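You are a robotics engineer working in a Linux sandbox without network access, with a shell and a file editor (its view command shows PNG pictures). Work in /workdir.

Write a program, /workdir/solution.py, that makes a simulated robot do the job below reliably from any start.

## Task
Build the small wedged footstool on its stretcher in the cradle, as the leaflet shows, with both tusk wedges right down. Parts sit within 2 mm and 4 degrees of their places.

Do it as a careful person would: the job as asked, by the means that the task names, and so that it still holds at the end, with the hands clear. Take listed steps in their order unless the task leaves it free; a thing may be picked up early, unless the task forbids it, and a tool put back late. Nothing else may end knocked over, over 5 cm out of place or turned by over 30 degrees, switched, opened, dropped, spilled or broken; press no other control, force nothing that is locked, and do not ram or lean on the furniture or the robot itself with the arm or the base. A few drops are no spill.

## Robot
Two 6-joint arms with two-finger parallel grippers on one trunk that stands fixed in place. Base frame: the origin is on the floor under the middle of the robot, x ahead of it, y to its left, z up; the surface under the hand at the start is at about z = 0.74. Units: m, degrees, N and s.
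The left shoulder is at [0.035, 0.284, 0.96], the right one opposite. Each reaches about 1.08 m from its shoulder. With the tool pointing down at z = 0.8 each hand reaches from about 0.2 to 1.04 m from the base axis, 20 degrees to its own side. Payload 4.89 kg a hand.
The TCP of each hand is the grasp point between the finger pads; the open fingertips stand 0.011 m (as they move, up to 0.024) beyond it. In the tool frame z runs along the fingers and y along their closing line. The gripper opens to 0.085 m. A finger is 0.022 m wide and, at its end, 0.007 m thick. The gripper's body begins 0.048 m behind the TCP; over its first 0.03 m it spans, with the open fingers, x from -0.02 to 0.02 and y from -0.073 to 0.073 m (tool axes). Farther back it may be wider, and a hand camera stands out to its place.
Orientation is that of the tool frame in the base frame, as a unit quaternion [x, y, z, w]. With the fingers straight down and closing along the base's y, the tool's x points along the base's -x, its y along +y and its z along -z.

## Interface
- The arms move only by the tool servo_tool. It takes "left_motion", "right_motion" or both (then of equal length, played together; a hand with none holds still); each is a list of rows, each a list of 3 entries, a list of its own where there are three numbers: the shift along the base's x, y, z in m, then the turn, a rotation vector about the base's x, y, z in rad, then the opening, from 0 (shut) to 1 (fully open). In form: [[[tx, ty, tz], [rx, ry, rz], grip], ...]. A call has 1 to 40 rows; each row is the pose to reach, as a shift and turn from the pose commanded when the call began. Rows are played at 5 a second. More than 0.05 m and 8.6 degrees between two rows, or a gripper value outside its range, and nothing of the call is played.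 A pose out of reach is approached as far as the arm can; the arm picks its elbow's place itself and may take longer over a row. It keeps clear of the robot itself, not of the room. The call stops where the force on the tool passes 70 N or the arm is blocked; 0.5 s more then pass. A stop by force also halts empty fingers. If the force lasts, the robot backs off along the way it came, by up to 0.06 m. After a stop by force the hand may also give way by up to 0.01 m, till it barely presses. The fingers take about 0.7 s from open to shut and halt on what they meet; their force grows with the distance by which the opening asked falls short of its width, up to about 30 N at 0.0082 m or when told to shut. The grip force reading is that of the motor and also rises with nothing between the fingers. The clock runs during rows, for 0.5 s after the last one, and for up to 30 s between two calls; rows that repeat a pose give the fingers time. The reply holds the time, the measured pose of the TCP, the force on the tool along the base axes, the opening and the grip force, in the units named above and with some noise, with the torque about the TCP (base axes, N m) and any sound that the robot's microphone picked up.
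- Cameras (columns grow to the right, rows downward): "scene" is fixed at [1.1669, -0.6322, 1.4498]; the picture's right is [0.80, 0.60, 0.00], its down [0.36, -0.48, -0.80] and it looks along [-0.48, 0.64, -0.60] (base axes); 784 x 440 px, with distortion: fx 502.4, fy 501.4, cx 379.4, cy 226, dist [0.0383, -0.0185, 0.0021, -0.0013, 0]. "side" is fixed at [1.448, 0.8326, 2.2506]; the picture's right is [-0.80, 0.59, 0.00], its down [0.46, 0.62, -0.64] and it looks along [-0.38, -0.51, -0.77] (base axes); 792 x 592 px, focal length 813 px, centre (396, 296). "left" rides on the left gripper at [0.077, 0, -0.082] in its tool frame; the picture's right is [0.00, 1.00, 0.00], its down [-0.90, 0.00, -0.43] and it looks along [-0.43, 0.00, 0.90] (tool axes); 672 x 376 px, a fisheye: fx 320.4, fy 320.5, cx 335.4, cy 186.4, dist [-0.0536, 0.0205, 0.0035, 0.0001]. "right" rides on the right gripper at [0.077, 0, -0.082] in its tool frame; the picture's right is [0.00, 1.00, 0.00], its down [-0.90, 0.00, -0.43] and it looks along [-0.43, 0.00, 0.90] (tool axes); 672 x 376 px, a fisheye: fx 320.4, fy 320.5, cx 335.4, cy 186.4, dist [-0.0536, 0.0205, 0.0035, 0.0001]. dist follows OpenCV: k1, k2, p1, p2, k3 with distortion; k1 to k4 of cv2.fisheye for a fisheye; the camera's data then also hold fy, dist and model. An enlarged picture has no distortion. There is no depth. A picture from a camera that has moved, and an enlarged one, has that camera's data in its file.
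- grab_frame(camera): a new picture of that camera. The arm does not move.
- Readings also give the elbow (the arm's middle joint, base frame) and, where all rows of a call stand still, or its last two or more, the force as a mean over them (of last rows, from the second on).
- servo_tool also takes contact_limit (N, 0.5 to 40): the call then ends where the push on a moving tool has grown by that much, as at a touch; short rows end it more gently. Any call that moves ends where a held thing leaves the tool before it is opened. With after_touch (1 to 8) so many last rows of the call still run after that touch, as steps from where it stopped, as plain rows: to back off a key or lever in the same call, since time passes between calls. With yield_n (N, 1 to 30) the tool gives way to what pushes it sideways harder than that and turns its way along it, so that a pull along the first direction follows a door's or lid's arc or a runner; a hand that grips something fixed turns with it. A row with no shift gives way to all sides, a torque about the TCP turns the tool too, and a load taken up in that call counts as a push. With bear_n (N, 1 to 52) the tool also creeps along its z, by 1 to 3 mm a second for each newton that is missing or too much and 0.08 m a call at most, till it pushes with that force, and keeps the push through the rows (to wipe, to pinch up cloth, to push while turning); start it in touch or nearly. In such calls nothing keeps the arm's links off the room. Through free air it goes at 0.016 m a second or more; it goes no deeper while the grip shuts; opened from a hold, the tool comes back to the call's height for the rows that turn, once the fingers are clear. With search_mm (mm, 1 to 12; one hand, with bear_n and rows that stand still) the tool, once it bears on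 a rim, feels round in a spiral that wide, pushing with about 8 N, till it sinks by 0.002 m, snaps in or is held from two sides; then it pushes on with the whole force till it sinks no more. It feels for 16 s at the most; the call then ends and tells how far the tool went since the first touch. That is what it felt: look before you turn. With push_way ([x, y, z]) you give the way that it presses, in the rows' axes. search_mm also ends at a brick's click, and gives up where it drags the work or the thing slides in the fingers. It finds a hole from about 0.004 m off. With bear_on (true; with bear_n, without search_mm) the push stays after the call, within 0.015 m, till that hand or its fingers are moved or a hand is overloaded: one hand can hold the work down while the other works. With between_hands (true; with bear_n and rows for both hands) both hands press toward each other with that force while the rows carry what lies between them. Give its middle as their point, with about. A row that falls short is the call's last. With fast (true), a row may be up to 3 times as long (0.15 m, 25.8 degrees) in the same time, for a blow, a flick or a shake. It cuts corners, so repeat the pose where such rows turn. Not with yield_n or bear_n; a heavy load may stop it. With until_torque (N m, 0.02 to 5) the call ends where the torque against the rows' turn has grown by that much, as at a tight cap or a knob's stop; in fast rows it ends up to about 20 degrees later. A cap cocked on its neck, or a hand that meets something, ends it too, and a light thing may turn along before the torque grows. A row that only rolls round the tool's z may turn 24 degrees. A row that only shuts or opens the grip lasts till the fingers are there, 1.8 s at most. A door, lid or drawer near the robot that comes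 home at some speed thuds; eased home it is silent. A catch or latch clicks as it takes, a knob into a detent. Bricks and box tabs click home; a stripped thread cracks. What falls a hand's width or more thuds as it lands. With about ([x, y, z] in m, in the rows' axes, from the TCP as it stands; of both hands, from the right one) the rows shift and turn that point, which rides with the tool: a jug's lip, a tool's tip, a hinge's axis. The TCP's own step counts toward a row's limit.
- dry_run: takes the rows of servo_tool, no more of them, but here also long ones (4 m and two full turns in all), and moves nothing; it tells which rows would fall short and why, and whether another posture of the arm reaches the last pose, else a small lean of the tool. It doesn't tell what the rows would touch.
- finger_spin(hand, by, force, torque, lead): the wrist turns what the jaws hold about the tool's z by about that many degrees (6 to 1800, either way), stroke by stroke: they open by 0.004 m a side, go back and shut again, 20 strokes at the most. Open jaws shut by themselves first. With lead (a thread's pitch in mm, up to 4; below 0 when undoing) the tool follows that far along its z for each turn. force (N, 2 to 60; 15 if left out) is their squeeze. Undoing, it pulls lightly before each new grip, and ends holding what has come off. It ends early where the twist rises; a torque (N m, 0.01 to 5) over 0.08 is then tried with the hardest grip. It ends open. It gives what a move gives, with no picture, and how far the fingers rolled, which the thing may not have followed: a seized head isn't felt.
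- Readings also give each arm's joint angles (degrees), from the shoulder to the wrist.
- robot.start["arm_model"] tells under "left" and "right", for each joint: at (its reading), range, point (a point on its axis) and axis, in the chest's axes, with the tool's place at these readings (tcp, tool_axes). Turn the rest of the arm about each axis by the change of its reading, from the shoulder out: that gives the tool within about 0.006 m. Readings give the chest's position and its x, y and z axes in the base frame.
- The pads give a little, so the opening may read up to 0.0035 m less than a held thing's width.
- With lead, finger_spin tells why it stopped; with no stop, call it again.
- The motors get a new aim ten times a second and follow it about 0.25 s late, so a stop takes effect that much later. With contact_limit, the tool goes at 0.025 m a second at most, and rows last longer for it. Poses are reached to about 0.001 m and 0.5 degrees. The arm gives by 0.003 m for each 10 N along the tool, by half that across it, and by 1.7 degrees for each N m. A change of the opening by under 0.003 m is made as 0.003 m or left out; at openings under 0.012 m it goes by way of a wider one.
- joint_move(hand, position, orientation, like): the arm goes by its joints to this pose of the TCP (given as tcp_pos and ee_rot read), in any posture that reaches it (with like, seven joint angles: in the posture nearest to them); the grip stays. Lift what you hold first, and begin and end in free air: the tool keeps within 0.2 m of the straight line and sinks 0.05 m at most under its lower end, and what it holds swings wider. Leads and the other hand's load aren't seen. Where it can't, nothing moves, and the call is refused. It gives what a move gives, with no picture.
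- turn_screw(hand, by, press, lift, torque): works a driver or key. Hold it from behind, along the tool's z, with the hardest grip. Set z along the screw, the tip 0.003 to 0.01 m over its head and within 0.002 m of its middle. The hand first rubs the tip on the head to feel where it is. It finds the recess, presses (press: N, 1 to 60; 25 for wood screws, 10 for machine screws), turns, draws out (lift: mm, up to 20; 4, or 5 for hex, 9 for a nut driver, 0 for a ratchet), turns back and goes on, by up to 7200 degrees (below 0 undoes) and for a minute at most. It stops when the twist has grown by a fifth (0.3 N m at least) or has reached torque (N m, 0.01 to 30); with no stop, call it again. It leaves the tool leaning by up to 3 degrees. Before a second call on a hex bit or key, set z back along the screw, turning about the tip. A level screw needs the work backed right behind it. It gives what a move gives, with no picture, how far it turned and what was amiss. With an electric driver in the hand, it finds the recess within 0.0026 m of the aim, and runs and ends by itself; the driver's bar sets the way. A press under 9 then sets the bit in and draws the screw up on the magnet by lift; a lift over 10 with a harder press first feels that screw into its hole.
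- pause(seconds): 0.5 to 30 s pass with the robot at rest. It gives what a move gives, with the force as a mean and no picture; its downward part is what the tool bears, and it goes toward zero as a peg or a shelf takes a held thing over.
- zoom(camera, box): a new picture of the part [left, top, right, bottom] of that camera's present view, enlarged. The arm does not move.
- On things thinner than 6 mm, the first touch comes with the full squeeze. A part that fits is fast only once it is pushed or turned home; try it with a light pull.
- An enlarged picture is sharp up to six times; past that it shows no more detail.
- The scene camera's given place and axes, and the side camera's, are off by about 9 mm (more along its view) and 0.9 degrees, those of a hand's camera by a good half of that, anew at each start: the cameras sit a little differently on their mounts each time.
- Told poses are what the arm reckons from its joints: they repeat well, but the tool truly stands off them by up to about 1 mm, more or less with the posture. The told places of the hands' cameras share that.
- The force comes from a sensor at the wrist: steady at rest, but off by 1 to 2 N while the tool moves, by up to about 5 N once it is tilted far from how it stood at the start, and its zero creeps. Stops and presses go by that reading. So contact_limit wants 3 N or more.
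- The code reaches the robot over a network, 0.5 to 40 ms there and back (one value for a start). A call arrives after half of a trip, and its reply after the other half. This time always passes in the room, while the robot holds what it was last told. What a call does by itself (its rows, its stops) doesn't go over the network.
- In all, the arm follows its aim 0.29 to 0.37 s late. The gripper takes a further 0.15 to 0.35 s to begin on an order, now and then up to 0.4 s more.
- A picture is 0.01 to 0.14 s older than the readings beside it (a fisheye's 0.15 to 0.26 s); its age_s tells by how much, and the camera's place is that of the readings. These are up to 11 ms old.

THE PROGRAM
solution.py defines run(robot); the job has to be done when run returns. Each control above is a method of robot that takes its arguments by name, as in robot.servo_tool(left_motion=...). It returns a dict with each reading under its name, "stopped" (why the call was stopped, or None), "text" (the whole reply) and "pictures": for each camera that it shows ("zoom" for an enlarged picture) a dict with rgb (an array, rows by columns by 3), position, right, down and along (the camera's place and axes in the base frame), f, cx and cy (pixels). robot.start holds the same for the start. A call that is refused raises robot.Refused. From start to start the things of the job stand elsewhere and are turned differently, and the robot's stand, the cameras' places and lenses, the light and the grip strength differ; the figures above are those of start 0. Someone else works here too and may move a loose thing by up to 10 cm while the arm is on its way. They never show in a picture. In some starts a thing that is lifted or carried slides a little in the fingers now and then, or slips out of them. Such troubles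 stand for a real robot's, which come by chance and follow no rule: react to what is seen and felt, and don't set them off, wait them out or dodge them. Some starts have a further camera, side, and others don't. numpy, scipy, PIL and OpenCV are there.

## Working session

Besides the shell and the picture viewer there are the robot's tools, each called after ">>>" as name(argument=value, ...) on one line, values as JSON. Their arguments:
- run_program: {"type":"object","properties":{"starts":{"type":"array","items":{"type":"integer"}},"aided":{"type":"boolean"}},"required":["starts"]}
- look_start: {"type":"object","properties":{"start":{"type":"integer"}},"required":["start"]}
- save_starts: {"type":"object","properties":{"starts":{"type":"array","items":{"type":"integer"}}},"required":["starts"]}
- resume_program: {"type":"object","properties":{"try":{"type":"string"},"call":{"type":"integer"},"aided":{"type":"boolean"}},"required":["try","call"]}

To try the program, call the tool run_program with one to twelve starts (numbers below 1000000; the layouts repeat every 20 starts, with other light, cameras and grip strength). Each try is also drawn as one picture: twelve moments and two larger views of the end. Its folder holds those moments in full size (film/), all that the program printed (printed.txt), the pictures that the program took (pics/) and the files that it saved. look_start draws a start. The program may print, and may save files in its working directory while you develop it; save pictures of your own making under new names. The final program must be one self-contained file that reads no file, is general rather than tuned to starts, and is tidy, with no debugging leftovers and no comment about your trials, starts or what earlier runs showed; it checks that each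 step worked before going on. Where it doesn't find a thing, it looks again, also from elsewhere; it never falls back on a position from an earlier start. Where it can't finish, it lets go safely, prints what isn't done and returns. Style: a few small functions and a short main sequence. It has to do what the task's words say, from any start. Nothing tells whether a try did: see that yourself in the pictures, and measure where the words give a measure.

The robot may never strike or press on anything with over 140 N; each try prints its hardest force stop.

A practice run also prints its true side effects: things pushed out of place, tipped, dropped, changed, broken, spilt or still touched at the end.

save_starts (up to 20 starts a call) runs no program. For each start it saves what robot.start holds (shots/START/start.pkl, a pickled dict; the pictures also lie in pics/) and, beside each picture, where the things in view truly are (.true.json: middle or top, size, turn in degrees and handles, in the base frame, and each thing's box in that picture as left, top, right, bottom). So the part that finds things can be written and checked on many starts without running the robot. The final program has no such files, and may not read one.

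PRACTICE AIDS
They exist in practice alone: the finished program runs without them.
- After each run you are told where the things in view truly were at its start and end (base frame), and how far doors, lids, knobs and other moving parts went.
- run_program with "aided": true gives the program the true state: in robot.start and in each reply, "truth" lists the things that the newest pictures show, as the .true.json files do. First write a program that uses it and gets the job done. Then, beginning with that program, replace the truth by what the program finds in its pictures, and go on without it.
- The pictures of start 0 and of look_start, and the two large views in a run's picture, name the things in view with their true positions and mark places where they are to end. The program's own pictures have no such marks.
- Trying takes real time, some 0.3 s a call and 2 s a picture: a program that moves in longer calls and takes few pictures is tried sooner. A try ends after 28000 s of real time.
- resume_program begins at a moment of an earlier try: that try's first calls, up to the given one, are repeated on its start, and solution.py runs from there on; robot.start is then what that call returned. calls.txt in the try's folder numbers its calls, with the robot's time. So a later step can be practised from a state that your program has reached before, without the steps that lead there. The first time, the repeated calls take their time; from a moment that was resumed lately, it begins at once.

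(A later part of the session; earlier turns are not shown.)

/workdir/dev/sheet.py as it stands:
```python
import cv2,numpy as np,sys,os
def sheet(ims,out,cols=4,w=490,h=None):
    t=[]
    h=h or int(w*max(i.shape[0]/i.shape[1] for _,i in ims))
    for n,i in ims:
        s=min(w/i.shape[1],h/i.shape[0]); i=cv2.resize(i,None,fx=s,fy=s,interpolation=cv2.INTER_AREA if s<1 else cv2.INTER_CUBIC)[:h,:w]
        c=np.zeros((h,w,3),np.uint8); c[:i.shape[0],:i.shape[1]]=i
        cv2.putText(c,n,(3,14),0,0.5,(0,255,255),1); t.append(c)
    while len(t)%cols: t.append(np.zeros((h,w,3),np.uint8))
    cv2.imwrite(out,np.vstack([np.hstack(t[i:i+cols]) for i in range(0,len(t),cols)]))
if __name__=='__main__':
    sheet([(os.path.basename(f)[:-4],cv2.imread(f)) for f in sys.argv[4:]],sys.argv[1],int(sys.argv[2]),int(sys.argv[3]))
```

```bash
cd /workdir; sed -n '195,215p' runs/032_start405/calls.txt | cut -c1-200; grep -n -i "stop" runs/032_start405/calls.txt | cut -c1-160 | head -40; L=""; for s in 400 401 402 403 404 405 406 407 408 409 410 411; do f=$(ls runs/032_start$s/pics/*zoom.png | sort -V | tail -1); L="$L $f"; done; echo $L; python dev/sheet.py /tmp/final_sheet.png 4 400 $L
```

```text
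195 478.5 s zoom
196 484.6 s servo_tool
197 489.5 s servo_tool
198 491.2 s servo_tool
199 493.3 s servo_tool
200 496.2 s servo_tool
201 498.3 s servo_tool
202 498.4 s zoom
203 502.4 s servo_tool
204 502.4 s zoom
205 507.6 s servo_tool
206 507.6 s zoom
207 513.2 s servo_tool
208 518.3 s servo_tool
209 520.2 s servo_tool
210 522.8 s servo_tool
211 524.3 s servo_tool
212 527.6 s servo_tool
213 529.7 s servo_tool
214 529.7 s zoom
215 534.9 s servo_tool
runs/032_start400/pics/372_zoom.png runs/032_start401/pics/366_zoom.png runs/032_start402/pics/355_zoom.png runs/032_start403/pics/360_zoom.png runs/032_start404/pics/379_zoom.png runs/032_start405/pics/980_zoom.png runs/032_start406/pics/358_zoom.png runs/032_start407/pics/360_zoom.png runs/032_start408/pics/360_zoom.png runs/032_start409/pics/362_zoom.png runs/032_start410/pics/374_zoom.png runs/032_start411/pics/354_zoom.png
```

View /tmp/final_sheet.png

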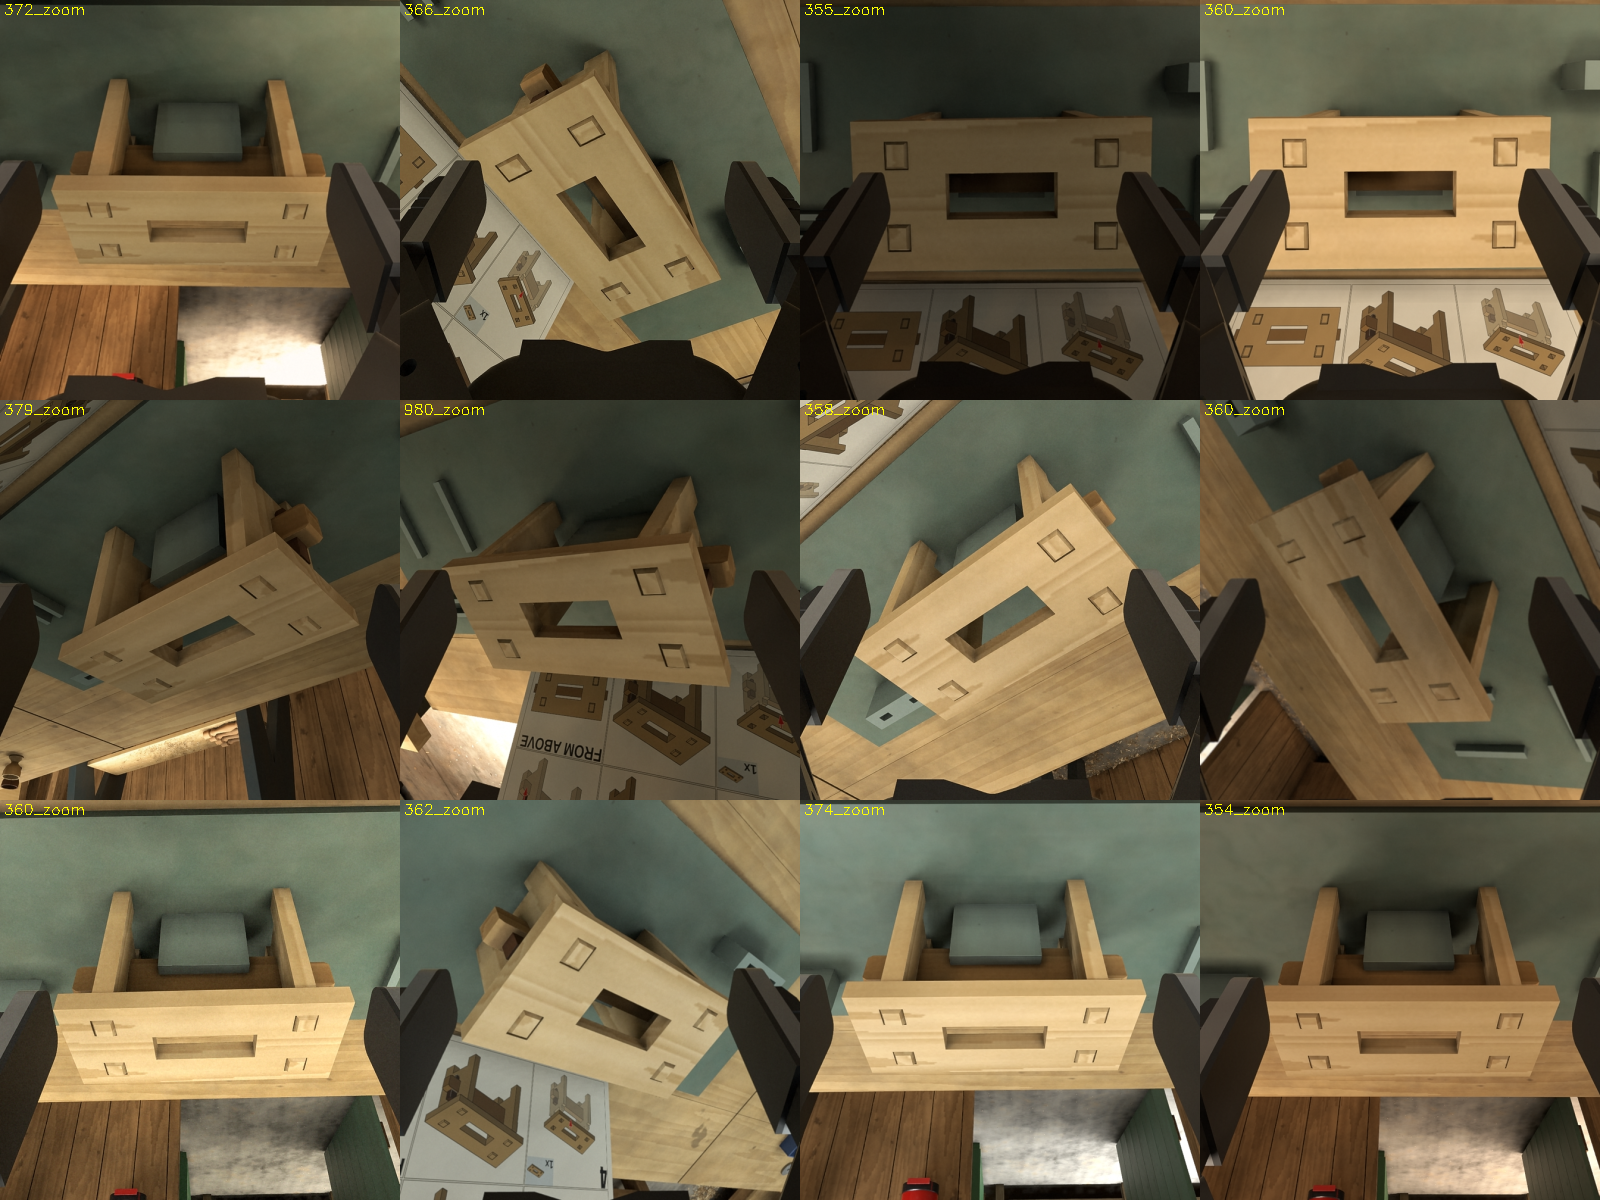

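>>> run_program(starts=[412,413,414,415,416,417,418,419,421,423,424,427])

```text
start 412: the program ran to its end; ended at 788 s after 311 calls; force stops 0; side effects: none; picture: runs/033_start412/film.png
truly, at the start (base frame, m): stool end middle [0.68, -0.295, 0.826], turned 90.0 degrees; stool end middle [0.655, 0.26, 0.826], turned -180.0 degrees; tusk wedge middle [0.84, -0.32, 0.788], turned 90.0 degrees; tusk wedge middle [0.84, -0.26, 0.788], turned 90.0 degrees; stool seat middle [0.805, 0.265, 0.772], turned 90.0 degrees; footstool leaflet middle [0.472, -0.03, 0.873], turned 90.0 degrees; stool stretcher middle [0.74, -0.03, 0.828], turned 90.0 degrees; footstool jig board middle [0.76, -0.03, 0.783], turned 90.0 degrees
truly, at the end (base frame, m): stool end middle [0.74, -0.114, 0.826], turned 90.0 degrees; stool end middle [0.74, 0.055, 0.826], turned -90.0 degrees; tusk wedge middle [0.74, -0.133, 0.829], turned -90.0 degrees; tusk wedge middle [0.739, 0.074, 0.829], turned 90.0 degrees; stool seat middle [0.74, -0.029, 0.89], turned 90.0 degrees
The footstool is built.

start 413: the program ran to its end; ended at 902 s after 355 calls; force stops 0; side effects: none; picture: runs/033_start413/film.png
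truly, at the start (base frame, m): stool end middle [0.68, -0.295, 0.826], turned 90.0 degrees; stool end middle [0.655, 0.26, 0.826], turned -180.0 degrees; tusk wedge middle [0.84, -0.32, 0.788], turned 90.0 degrees; tusk wedge middle [0.84, -0.26, 0.788], turned 90.0 degrees; stool seat middle [0.805, 0.265, 0.772], turned 90.0 degrees; footstool leaflet middle [0.472, -0.03, 0.873], turned 90.0 degrees; stool stretcher middle [0.74, -0.03, 0.828], turned 90.0 degrees
truly, at the end (base frame, m): stool end middle [0.74, -0.114, 0.826], turned 90.0 degrees; stool end middle [0.739, 0.055, 0.826], turned 90.0 degrees; tusk wedge middle [0.741, -0.133, 0.829], turned -90.0 degrees; tusk wedge middle [0.74, 0.073, 0.829], turned 90.0 degrees; stool seat middle [0.74, -0.03, 0.89], turned 90.0 degrees
Mishap: the end has moved
The footstool is built.

start 414: the program ran to its end; ended at 780 s after 315 calls; force stops 0; side effects: none; picture: runs/033_start414/film.png
truly, at the start (base frame, m): stool end middle [0.68, -0.295, 0.826], turned 90.0 degrees; stool end middle [0.655, 0.26, 0.826], turned -180.0 degrees; tusk wedge middle [0.84, -0.32, 0.788], turned 90.0 degrees; tusk wedge middle [0.84, -0.26, 0.788], turned 90.0 degrees; stool seat middle [0.805, 0.265, 0.772], turned 90.0 degrees; footstool leaflet middle [0.472, -0.03, 0.873], turned 90.0 degrees; stool stretcher middle [0.74, -0.03, 0.828], turned 90.0 degrees; footstool jig board middle [0.76, -0.03, 0.783], turned 90.0 degrees
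truly, at the end (base frame, m): stool end middle [0.74, -0.115, 0.826], turned 90.0 degrees; stool end middle [0.74, 0.054, 0.826], turned 90.0 degrees; tusk wedge middle [0.739, -0.134, 0.829], turned -91.0 degrees; tusk wedge middle [0.741, 0.073, 0.829], turned 90.0 degrees; stool seat middle [0.74, -0.031, 0.89], turned 90.0 degrees
The footstool is built.

start 415: the program ran to its end; ended at 791 s after 316 calls; force stops 0; side effects: none; picture: runs/033_start415/film.png
truly, at the start (base frame, m): stool end middle [0.68, -0.295, 0.826], turned 90.0 degrees; stool end middle [0.655, 0.26, 0.826], turned -180.0 degrees; tusk wedge middle [0.84, -0.32, 0.788], turned 90.0 degrees; tusk wedge middle [0.84, -0.26, 0.788], turned 90.0 degrees; stool seat middle [0.805, 0.265, 0.772], turned 90.0 degrees; footstool leaflet middle [0.472, -0.03, 0.873], turned 90.0 degrees; stool stretcher middle [0.74, -0.03, 0.828], turned 90.0 degrees
truly, at the end (base frame, m): stool end middle [0.74, -0.114, 0.826], turned 90.0 degrees; stool end middle [0.74, 0.055, 0.826], turned -90.0 degrees; tusk wedge middle [0.74, -0.133, 0.829], turned -90.0 degrees; tusk wedge middle [0.74, 0.074, 0.829], turned 90.0 degrees; stool seat middle [0.74, -0.029, 0.89], turned 90.0 degrees
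The footstool is built.

start 416: the program ran to its end; ended at 776 s after 314 calls; force stops 0; side effects: none; picture: runs/033_start416/film.png
truly, at the start (base frame, m): stool end middle [0.68, -0.295, 0.826], turned 90.0 degrees; stool end middle [0.655, 0.26, 0.826], turned -180.0 degrees; tusk wedge middle [0.84, -0.32, 0.788], turned 90.0 degrees; tusk wedge middle [0.84, -0.26, 0.788], turned 90.0 degrees; stool seat middle [0.805, 0.265, 0.772], turned 90.0 degrees; footstool leaflet middle [0.472, -0.03, 0.873], turned 90.0 degrees; stool stretcher middle [0.74, -0.03, 0.828], turned 90.0 degrees
truly, at the end (base frame, m): stool end middle [0.74, -0.115, 0.826], turned 90.0 degrees; stool end middle [0.74, 0.055, 0.826], turned -90.0 degrees; tusk wedge middle [0.74, -0.133, 0.829], turned -90.0 degrees; tusk wedge middle [0.74, 0.073, 0.829], turned 90.0 degrees; stool seat middle [0.74, -0.03, 0.89], turned 90.0 degrees
The footstool is built.

start 417: the program ran to its end; ended at 1098 s after 435 calls; force stops 0; side effects: none; picture: runs/033_start417/film.png
truly, at the start (base frame, m): stool end middle [0.68, -0.295, 0.826], turned 90.0 degrees; stool end middle [0.655, 0.26, 0.826], turned -180.0 degrees; tusk wedge middle [0.84, -0.32, 0.788], turned 90.0 degrees; tusk wedge middle [0.84, -0.26, 0.788], turned 90.0 degrees; stool seat middle [0.805, 0.265, 0.772], turned 90.0 degrees; footstool leaflet middle [0.472, -0.03, 0.873], turned 90.0 degrees; stool stretcher middle [0.74, -0.03, 0.828], turned 90.0 degrees
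truly, at the end (base frame, m): stool end middle [0.74, -0.115, 0.826], turned 90.0 degrees; stool end middle [0.739, 0.054, 0.826], turned 90.0 degrees; tusk wedge middle [0.74, -0.133, 0.829], turned -90.0 degrees; tusk wedge middle [0.74, 0.073, 0.829], turned 90.0 degrees; stool seat middle [0.74, -0.03, 0.89], turned 90.0 degrees
Mishap: stopped in row 16 (left hand): the held thing left the tool; the commanded pose is now the measured one
Mishap: stopped in row 11 (left hand): the held thing left the tool; the commanded pose is now the measured one
The footstool is built.

start 418: the program ran to its end; ended at 3136 s after 1153 calls; force stops 0; side effects: none; picture: runs/033_start418/film.png
truly, at the start (base frame, m): stool end middle [0.68, -0.295, 0.826], turned 90.0 degrees; stool end middle [0.655, 0.26, 0.826], turned -180.0 degrees; tusk wedge middle [0.84, -0.32, 0.788], turned 90.0 degrees; tusk wedge middle [0.84, -0.26, 0.788], turned 90.0 degrees; stool seat middle [0.805, 0.265, 0.772], turned 90.0 degrees; footstool leaflet middle [0.472, -0.03, 0.873], turned 90.0 degrees; stool stretcher middle [0.74, -0.03, 0.828], turned 90.0 degrees
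truly, at the end (base frame, m): stool end middle [0.74, -0.114, 0.826], turned 90.0 degrees; stool end middle [0.74, 0.055, 0.826], turned 90.0 degrees; tusk wedge middle [0.739, -0.133, 0.829], turned -90.0 degrees; tusk wedge middle [0.741, 0.074, 0.829], turned 89.0 degrees; stool seat middle [0.74, -0.029, 0.89], turned 90.0 degrees
Mishap: the wedge is not in the hand as it should be
Mishap: the jig was not made out
Mishap: stopped in row 20 (right hand): the held thing left the tool; the commanded pose is now the measured one
Mishap: stopped in row 5 (right hand): the held thing left the tool; the commanded pose is now the measured one
Mishap: the wedge is not in the hand as it should be
Mishap: stopped in row 18 (right hand): the held thing left the tool; the commanded pose is now the measured one
Mishap: stopped in row 8 (right hand): the held thing left the tool; the commanded pose is now the measured one
Mishap: stopped in row 21 (right hand): the held thing left the tool; the commanded pose is now the measured one
The footstool is built.

start 419: the program ran to its end; ended at 776 s after 315 calls; force stops 0; side effects: none; picture: runs/033_start419/film.png
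truly, at the start (base frame, m): stool end middle [0.68, -0.295, 0.826], turned 90.0 degrees; stool end middle [0.655, 0.26, 0.826], turned -180.0 degrees; tusk wedge middle [0.84, -0.32, 0.788], turned 90.0 degrees; tusk wedge middle [0.84, -0.26, 0.788], turned 90.0 degrees; stool seat middle [0.805, 0.265, 0.772], turned 90.0 degrees; footstool leaflet middle [0.472, -0.03, 0.873], turned 90.0 degrees; stool stretcher middle [0.74, -0.03, 0.828], turned 90.0 degrees; footstool jig board middle [0.76, -0.03, 0.783], turned 90.0 degrees
truly, at the end (base frame, m): stool end middle [0.74, -0.115, 0.826], turned 90.0 degrees; stool end middle [0.74, 0.054, 0.826], turned -90.0 degrees; tusk wedge middle [0.74, -0.134, 0.829], turned -91.0 degrees; tusk wedge middle [0.741, 0.073, 0.829], turned 90.0 degrees; stool seat middle [0.74, -0.03, 0.89], turned 90.0 degrees
The footstool is built.

start 421: the program ran to its end; ended at 1372 s after 523 calls; force stops 0; side effects: none; picture: runs/033_start421/film.png
truly, at the start (base frame, m): stool end middle [0.73, -0.195, 0.826], turned 90.0 degrees; stool end middle [0.705, 0.36, 0.826], turned -180.0 degrees; tusk wedge middle [0.89, -0.22, 0.788], turned 90.0 degrees; tusk wedge middle [0.89, -0.16, 0.788], turned 90.0 degrees; stool seat middle [0.855, 0.365, 0.772], turned 90.0 degrees; footstool leaflet middle [0.522, 0.07, 0.873], turned 90.0 degrees
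truly, at the end (base frame, m): stool end middle [0.79, -0.015, 0.826], turned 90.0 degrees; stool end middle [0.79, 0.154, 0.826], turned 90.0 degrees; tusk wedge middle [0.791, 0.172, 0.83], turned 90.0 degrees; tusk wedge middle [0.789, -0.034, 0.829], turned -90.0 degrees; stool seat middle [0.79, 0.069, 0.89], turned 90.0 degrees; footstool leaflet middle [0.522, 0.07, 0.873], turned 90.0 degrees
Mishap: stopped in row 5 (right hand): the held thing left the tool; the commanded pose is now the measured one
Mishap: stopped in row 4 (right hand): the held thing left the tool; the commanded pose is now the measured one
Mishap: stopped in row 4 (left hand): the held thing left the tool; the commanded pose is now the measured one
The footstool is built.

start 423: the program ran to its end; ended at 812 s after 322 calls; force stops 0; side effects: none; picture: runs/033_start423/film.png
truly, at the start (base frame, m): stool end middle [0.73, -0.295, 0.826], turned 90.0 degrees; stool end middle [0.705, 0.26, 0.826], turned -180.0 degrees; tusk wedge middle [0.89, -0.32, 0.788], turned 90.0 degrees; tusk wedge middle [0.89, -0.26, 0.788], turned 90.0 degrees; stool seat middle [0.855, 0.265, 0.772], turned 90.0 degrees; footstool leaflet middle [0.527, -0.034, 0.873], turned 90.0 degrees; stool stretcher middle [0.79, -0.03, 0.828], turned 90.0 degrees
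truly, at the end (base frame, m): stool end middle [0.79, -0.114, 0.826], turned 90.0 degrees; stool end middle [0.79, 0.055, 0.826], turned 90.0 degrees; tusk wedge middle [0.79, 0.073, 0.829], turned 90.0 degrees; tusk wedge middle [0.79, -0.133, 0.829], turned -90.0 degrees; stool seat middle [0.79, -0.03, 0.89], turned 90.0 degrees
The footstool is built.

start 424: the program ran to its end; ended at 834 s after 325 calls; force stops 0; side effects: none; picture: runs/033_start424/film.png
truly, at the start (base frame, m): stool end middle [0.78, -0.245, 0.826], turned 90.0 degrees; stool end middle [0.755, 0.31, 0.826], turned -180.0 degrees; tusk wedge middle [0.94, -0.27, 0.788], turned 90.0 degrees; tusk wedge middle [0.94, -0.21, 0.788], turned 90.0 degrees; stool seat middle [0.905, 0.315, 0.772], turned 90.0 degrees; footstool leaflet middle [0.572, 0.02, 0.873], turned 90.0 degrees
truly, at the end (base frame, m): stool end middle [0.839, -0.064, 0.826], turned 90.0 degrees; stool end middle [0.84, 0.104, 0.826], turned 90.0 degrees; tusk wedge middle [0.839, -0.083, 0.829], turned -90.0 degrees; tusk wedge middle [0.84, 0.123, 0.829], turned 91.0 degrees; stool seat middle [0.839, 0.021, 0.89], turned 90.0 degrees
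The footstool is built.

start 427: the program ran to its end; ended at 796 s after 316 calls; force stops 0; side effects: none; picture: runs/033_start427/film.png
truly, at the start (base frame, m): stool end middle [0.73, -0.345, 0.826], turned 90.0 degrees; stool end middle [0.705, 0.21, 0.826], turned -180.0 degrees; tusk wedge middle [0.89, -0.37, 0.788], turned 90.0 degrees; tusk wedge middle [0.89, -0.31, 0.788], turned 90.0 degrees; stool seat middle [0.855, 0.215, 0.772], turned 90.0 degrees; footstool leaflet middle [0.522, -0.08, 0.873], turned 90.0 degrees
truly, at the end (base frame, m): stool end middle [0.79, -0.164, 0.826], turned 90.0 degrees; stool end middle [0.789, 0.005, 0.826], turned 90.0 degrees; tusk wedge middle [0.789, 0.023, 0.829], turned 90.0 degrees; tusk wedge middle [0.791, -0.183, 0.829], turned -89.0 degrees; stool seat middle [0.79, -0.08, 0.89], turned 90.0 degrees; footstool leaflet middle [0.522, -0.08, 0.873], turned 90.0 degrees
The footstool is built.
```

```bash
cd /workdir; for d in runs/025_* runs/028_*; do grep -q "is built" $d/printed.txt || { echo $d; sort $d/printed.txt | uniq -c | sort -rn | cut -c1-150 | head -6; }; done
```

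```text
runs/025_start100
      8 Mishap: the wedge cannot be reached where it lies
      1 time 1901.5 pictures 201 cpu 429
      1 Not done: the wedges, the seat
      1 Mishap: stopped in row 7 (right hand): the held thing left the tool; the commanded pose is now the measured one
      1 Mishap: stopped in row 12 (right hand): the held thing left the tool; the commanded pose is now the measured one
runs/028_start304
     13 Mishap: the work makes no headway
      2 Mishap: stopped in row 17 (right hand): the held thing left the tool; the commanded pose is now the measured one
      1 time 21344.5 pictures 2748 cpu 2506
      1 Not done: the wedges, the seat
      1 Mishap: stopped in row 9 (right hand): the held thing left the tool; the commanded pose is now the measured one
      1 Mishap: stopped in row 7 (right hand): the held thing left the tool; the commanded pose is now the measured one
```

```bash
cd /workdir; cmp solution.py runs/033_start427/solution.py && cmp solution.py runs/032_start400/solution.py && echo "same file as tested"; for d in runs/032_* runs/033_*; do n=$(grep -c Mishap $d/printed.txt); [ $n -gt 0 ] && echo "$d left:$(grep -c 'left the tool' $d/printed.txt) notinhand:$(grep -c 'not in the hand' $d/printed.txt) all:$n"; done; ls runs/033_start413 runs/033_start413/film; ls runs/033_start413/pics 2>/dev/null | grep "zoom.png" | sort -V | tr '\n' ' '; echo; grep zoom runs/033_start413/calls.txt | awk '{printf "%s:%s ",$1,$2}'
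```

```text
same file as tested
runs/032_start405 left:3 notinhand:1 all:4
runs/033_start413 left:0 notinhand:0 all:1
runs/033_start417 left:2 notinhand:0 all:2
runs/033_start418 left:5 notinhand:2 all:8
runs/033_start421 left:3 notinhand:0 all:3
runs/033_start413:
calls.txt
film
film.png
pics
printed.txt
solution.py

runs/033_start413/film:
00_0s.png
01_30s.png
02_74s.png
03_122s.png
04_158s.png
05_199s.png
06_283s.png
07_362s.png
08_457s.png
09_569s.png
10_788s.png
11_902s.png
007_zoom.png 009_zoom.png 013_zoom.png 015_zoom.png 019_zoom.png 023_zoom.png 025_zoom.png 029_zoom.png 033_zoom.png 036_zoom.png 040_zoom.png 044_zoom.png 050_zoom.png 052_zoom.png 055_zoom.png 065_zoom.png 073_zoom.png 075_zoom.png 079_zoom.png 082_zoom.png 084_zoom.png 087_zoom.png 097_zoom.png 110_zoom.png 112_zoom.png 115_zoom.png 121_zoom.png 125_zoom.png 127_zoom.png 131_zoom.png 134_zoom.png 137_zoom.png 139_zoom.png 143_zoom.png 145_zoom.png 147_zoom.png 152_zoom.png 157_zoom.png 159_zoom.png 162_zoom.png 165_zoom.png 170_zoom.png 172_zoom.png 175_zoom.png 183_zoom.png 186_zoom.png 189_zoom.png 191_zoom.png 194_zoom.png 201_zoom.png 204_zoom.png 206_zoom.png 208_zoom.png 212_zoom.png 214_zoom.png 224_zoom.png 235_zoom.png 237_zoom.png 240_zoom.png 246_zoom.png 248_zoom.png 250_zoom.png 252_zoom.png 254_zoom.png 262_zoom.png 266_zoom.png 269_zoom.png 273_zoom.png 274_zoom.png 283_zoom.png 285_zoom.png 288_zoom.png 297_zoom.png 299_zoom.png 301_zoom.png 304_zoom.png 306_zoom.png 309_zoom.png 311_zoom.png 314_zoom.png 321_zoom.png 325_zoom.png 327_zoom.png 329_zoom.png 332_zoom.png 334_zoom.png 336_zoom.png 338_zoom.png 339_zoom.png 347_zoom.png 349_zoom.png 352_zoom.png 362_zoom.png 364_zoom.png 366_zoom.png 369_zoom.png 371_zoom.png 373_zoom.png 376_zoom.png 378_zoom.png 385_zoom.png 387_zoom.png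 389_zoom.png 396_zoom.png 400_zoom.png 402_zoom.png 
6:8.4 8:10.5 11:15.5 13:17.4 16:24.9 19:31.9 21:34.9 24:44.8 27:52.2 29:55.8 32:62.2 35:68.8 39:95.8 41:100.4 43:105.9 51:127.6 57:139.6 59:144.2 62:154.0 64:157.7 66:161.7 68:166.9 77:185.9 87:210.0 89:213.2 92:220.1 97:233.6 100:239.8 102:243.4 106:251.7 108:253.7 111:258.6 113:260.6 116:268.6 118:273.2 120:278.2 124:291.7 128:301.9 130:305.3 133:313.3 135:317.9 139:343.4 141:347.4 144:356.4 151:373.4 154:380.6 156:385.6 158:390.6 161:398.2 167:410.6 170:417.6 172:420.4 174:424.0 177:432.8 179:437.4 188:456.6 198:481.4 200:485.0 203:493.2 208:511.1 210:515.2 212:521.3 214:525.3 216:529.5 223:549.3 227:562.4 229:569.1 233:584.5 234:584.6 242:605.8 244:608.9 247:615.3 255:640.4 257:645.5 259:648.5 262:659.8 264:664.4 266:668.9 268:673.5 271:680.6 278:700.5 281:708.1 283:713.1 285:718.4 288:725.5 290:730.4 292:735.4 294:740.3 295:740.3 302:759.5 304:763.4 307:772.5 316:799.0 318:802.2 320:805.7 323:817.7 325:821.0 327:826.8 329:830.2 331:834.8 338:855.7 340:862.6 342:866.0 348:879.4 352:890.7 354:895.9 
```

View /workdir/runs/033_start418/film.png

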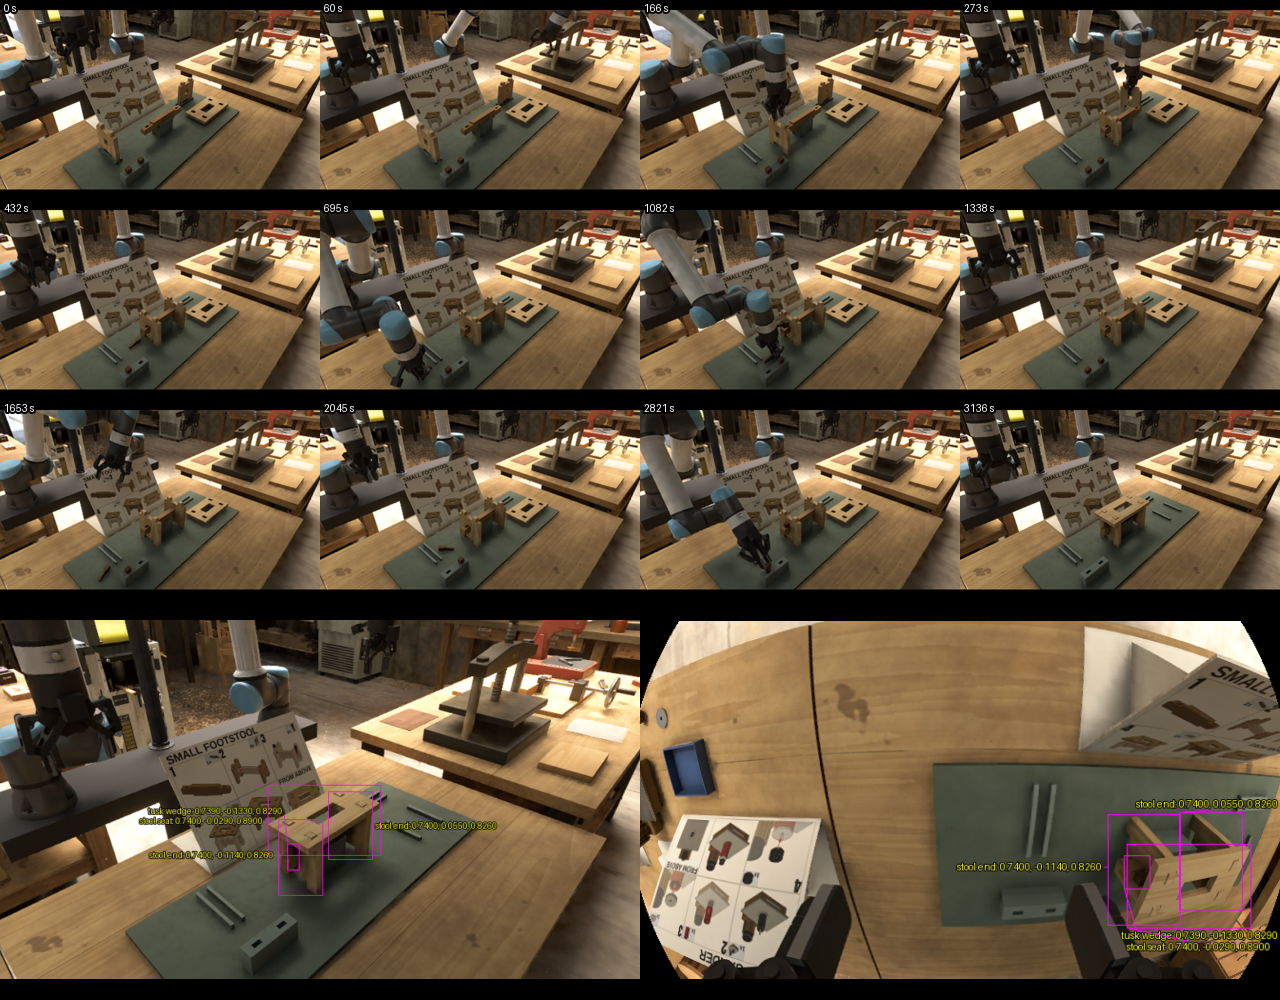

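```bash
cd /workdir; P=runs/033_start413/pics; python dev/sheet.py /tmp/s413.png 4 400 $P/110_zoom.png $P/112_zoom.png $P/115_zoom.png $P/121_zoom.png $P/125_zoom.png $P/127_zoom.png $P/131_zoom.png $P/172_zoom.png $P/175_zoom.png $P/183_zoom.png runs/033_start413/film/00_0s.png runs/033_start413/film/06_283s.png
```

```text
(no output)
```

View /tmp/s413.png

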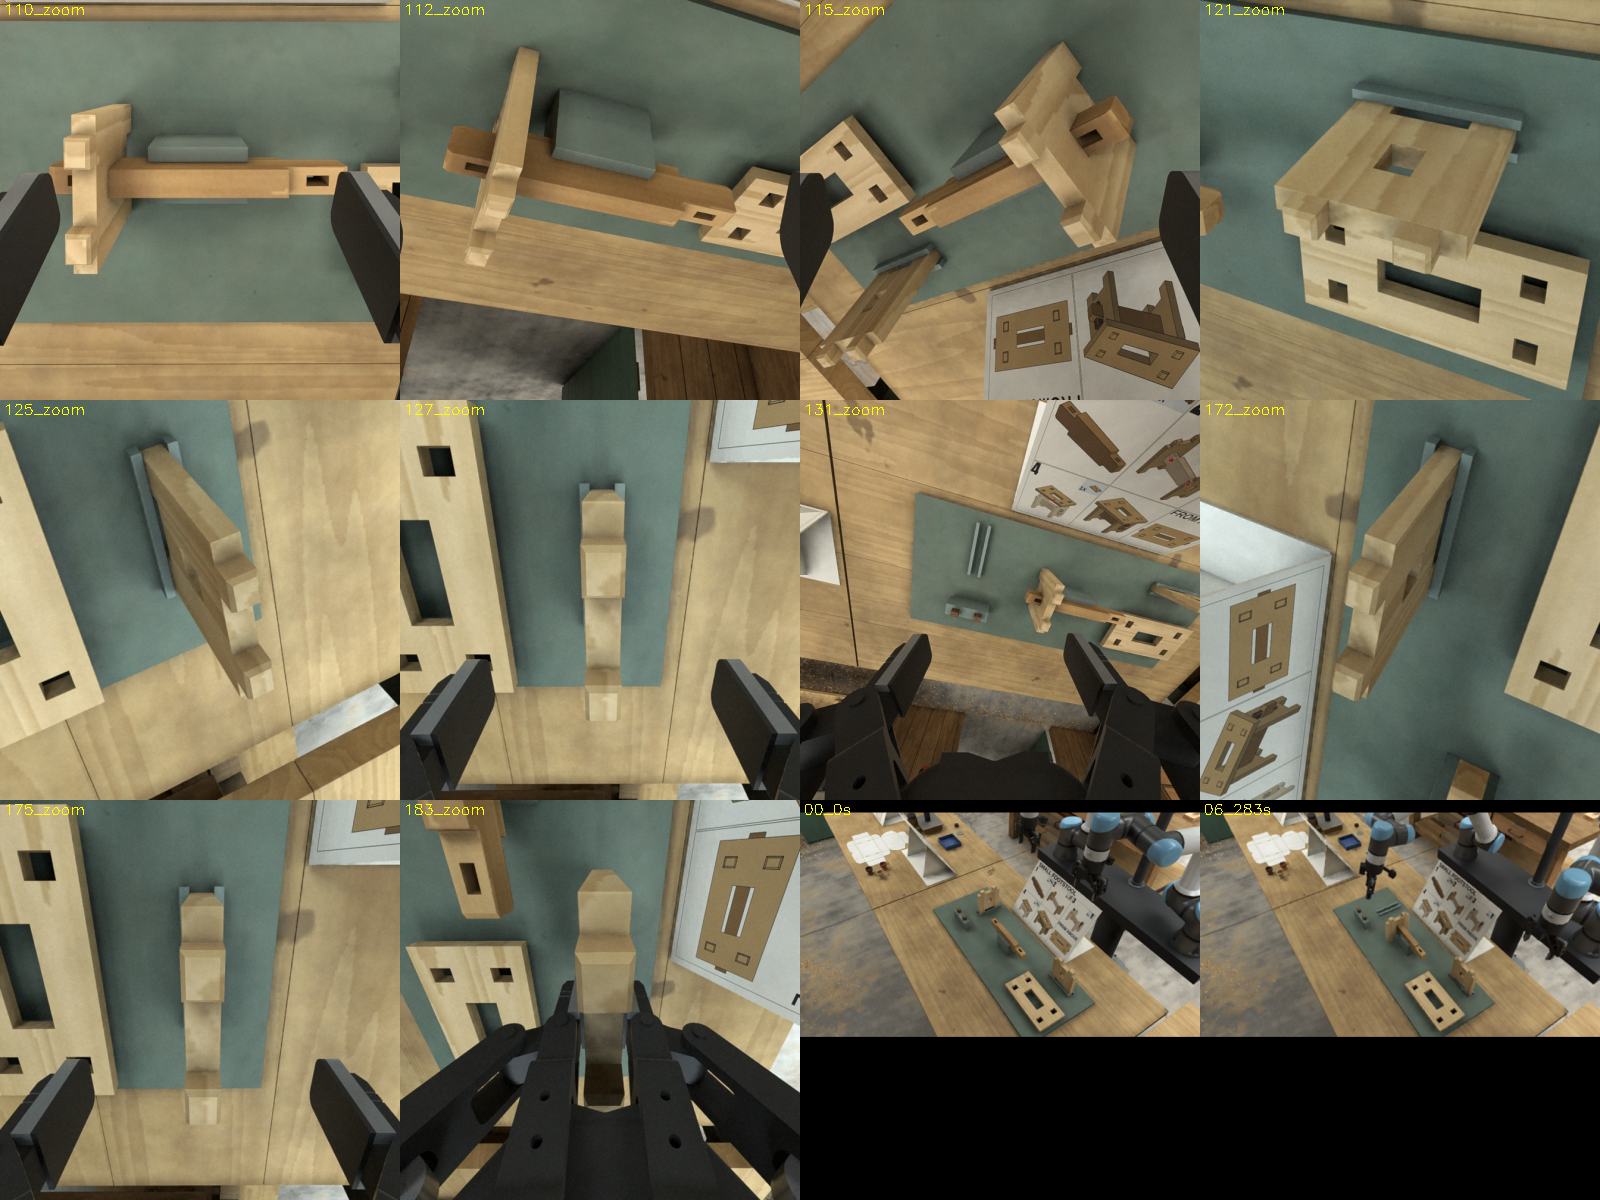

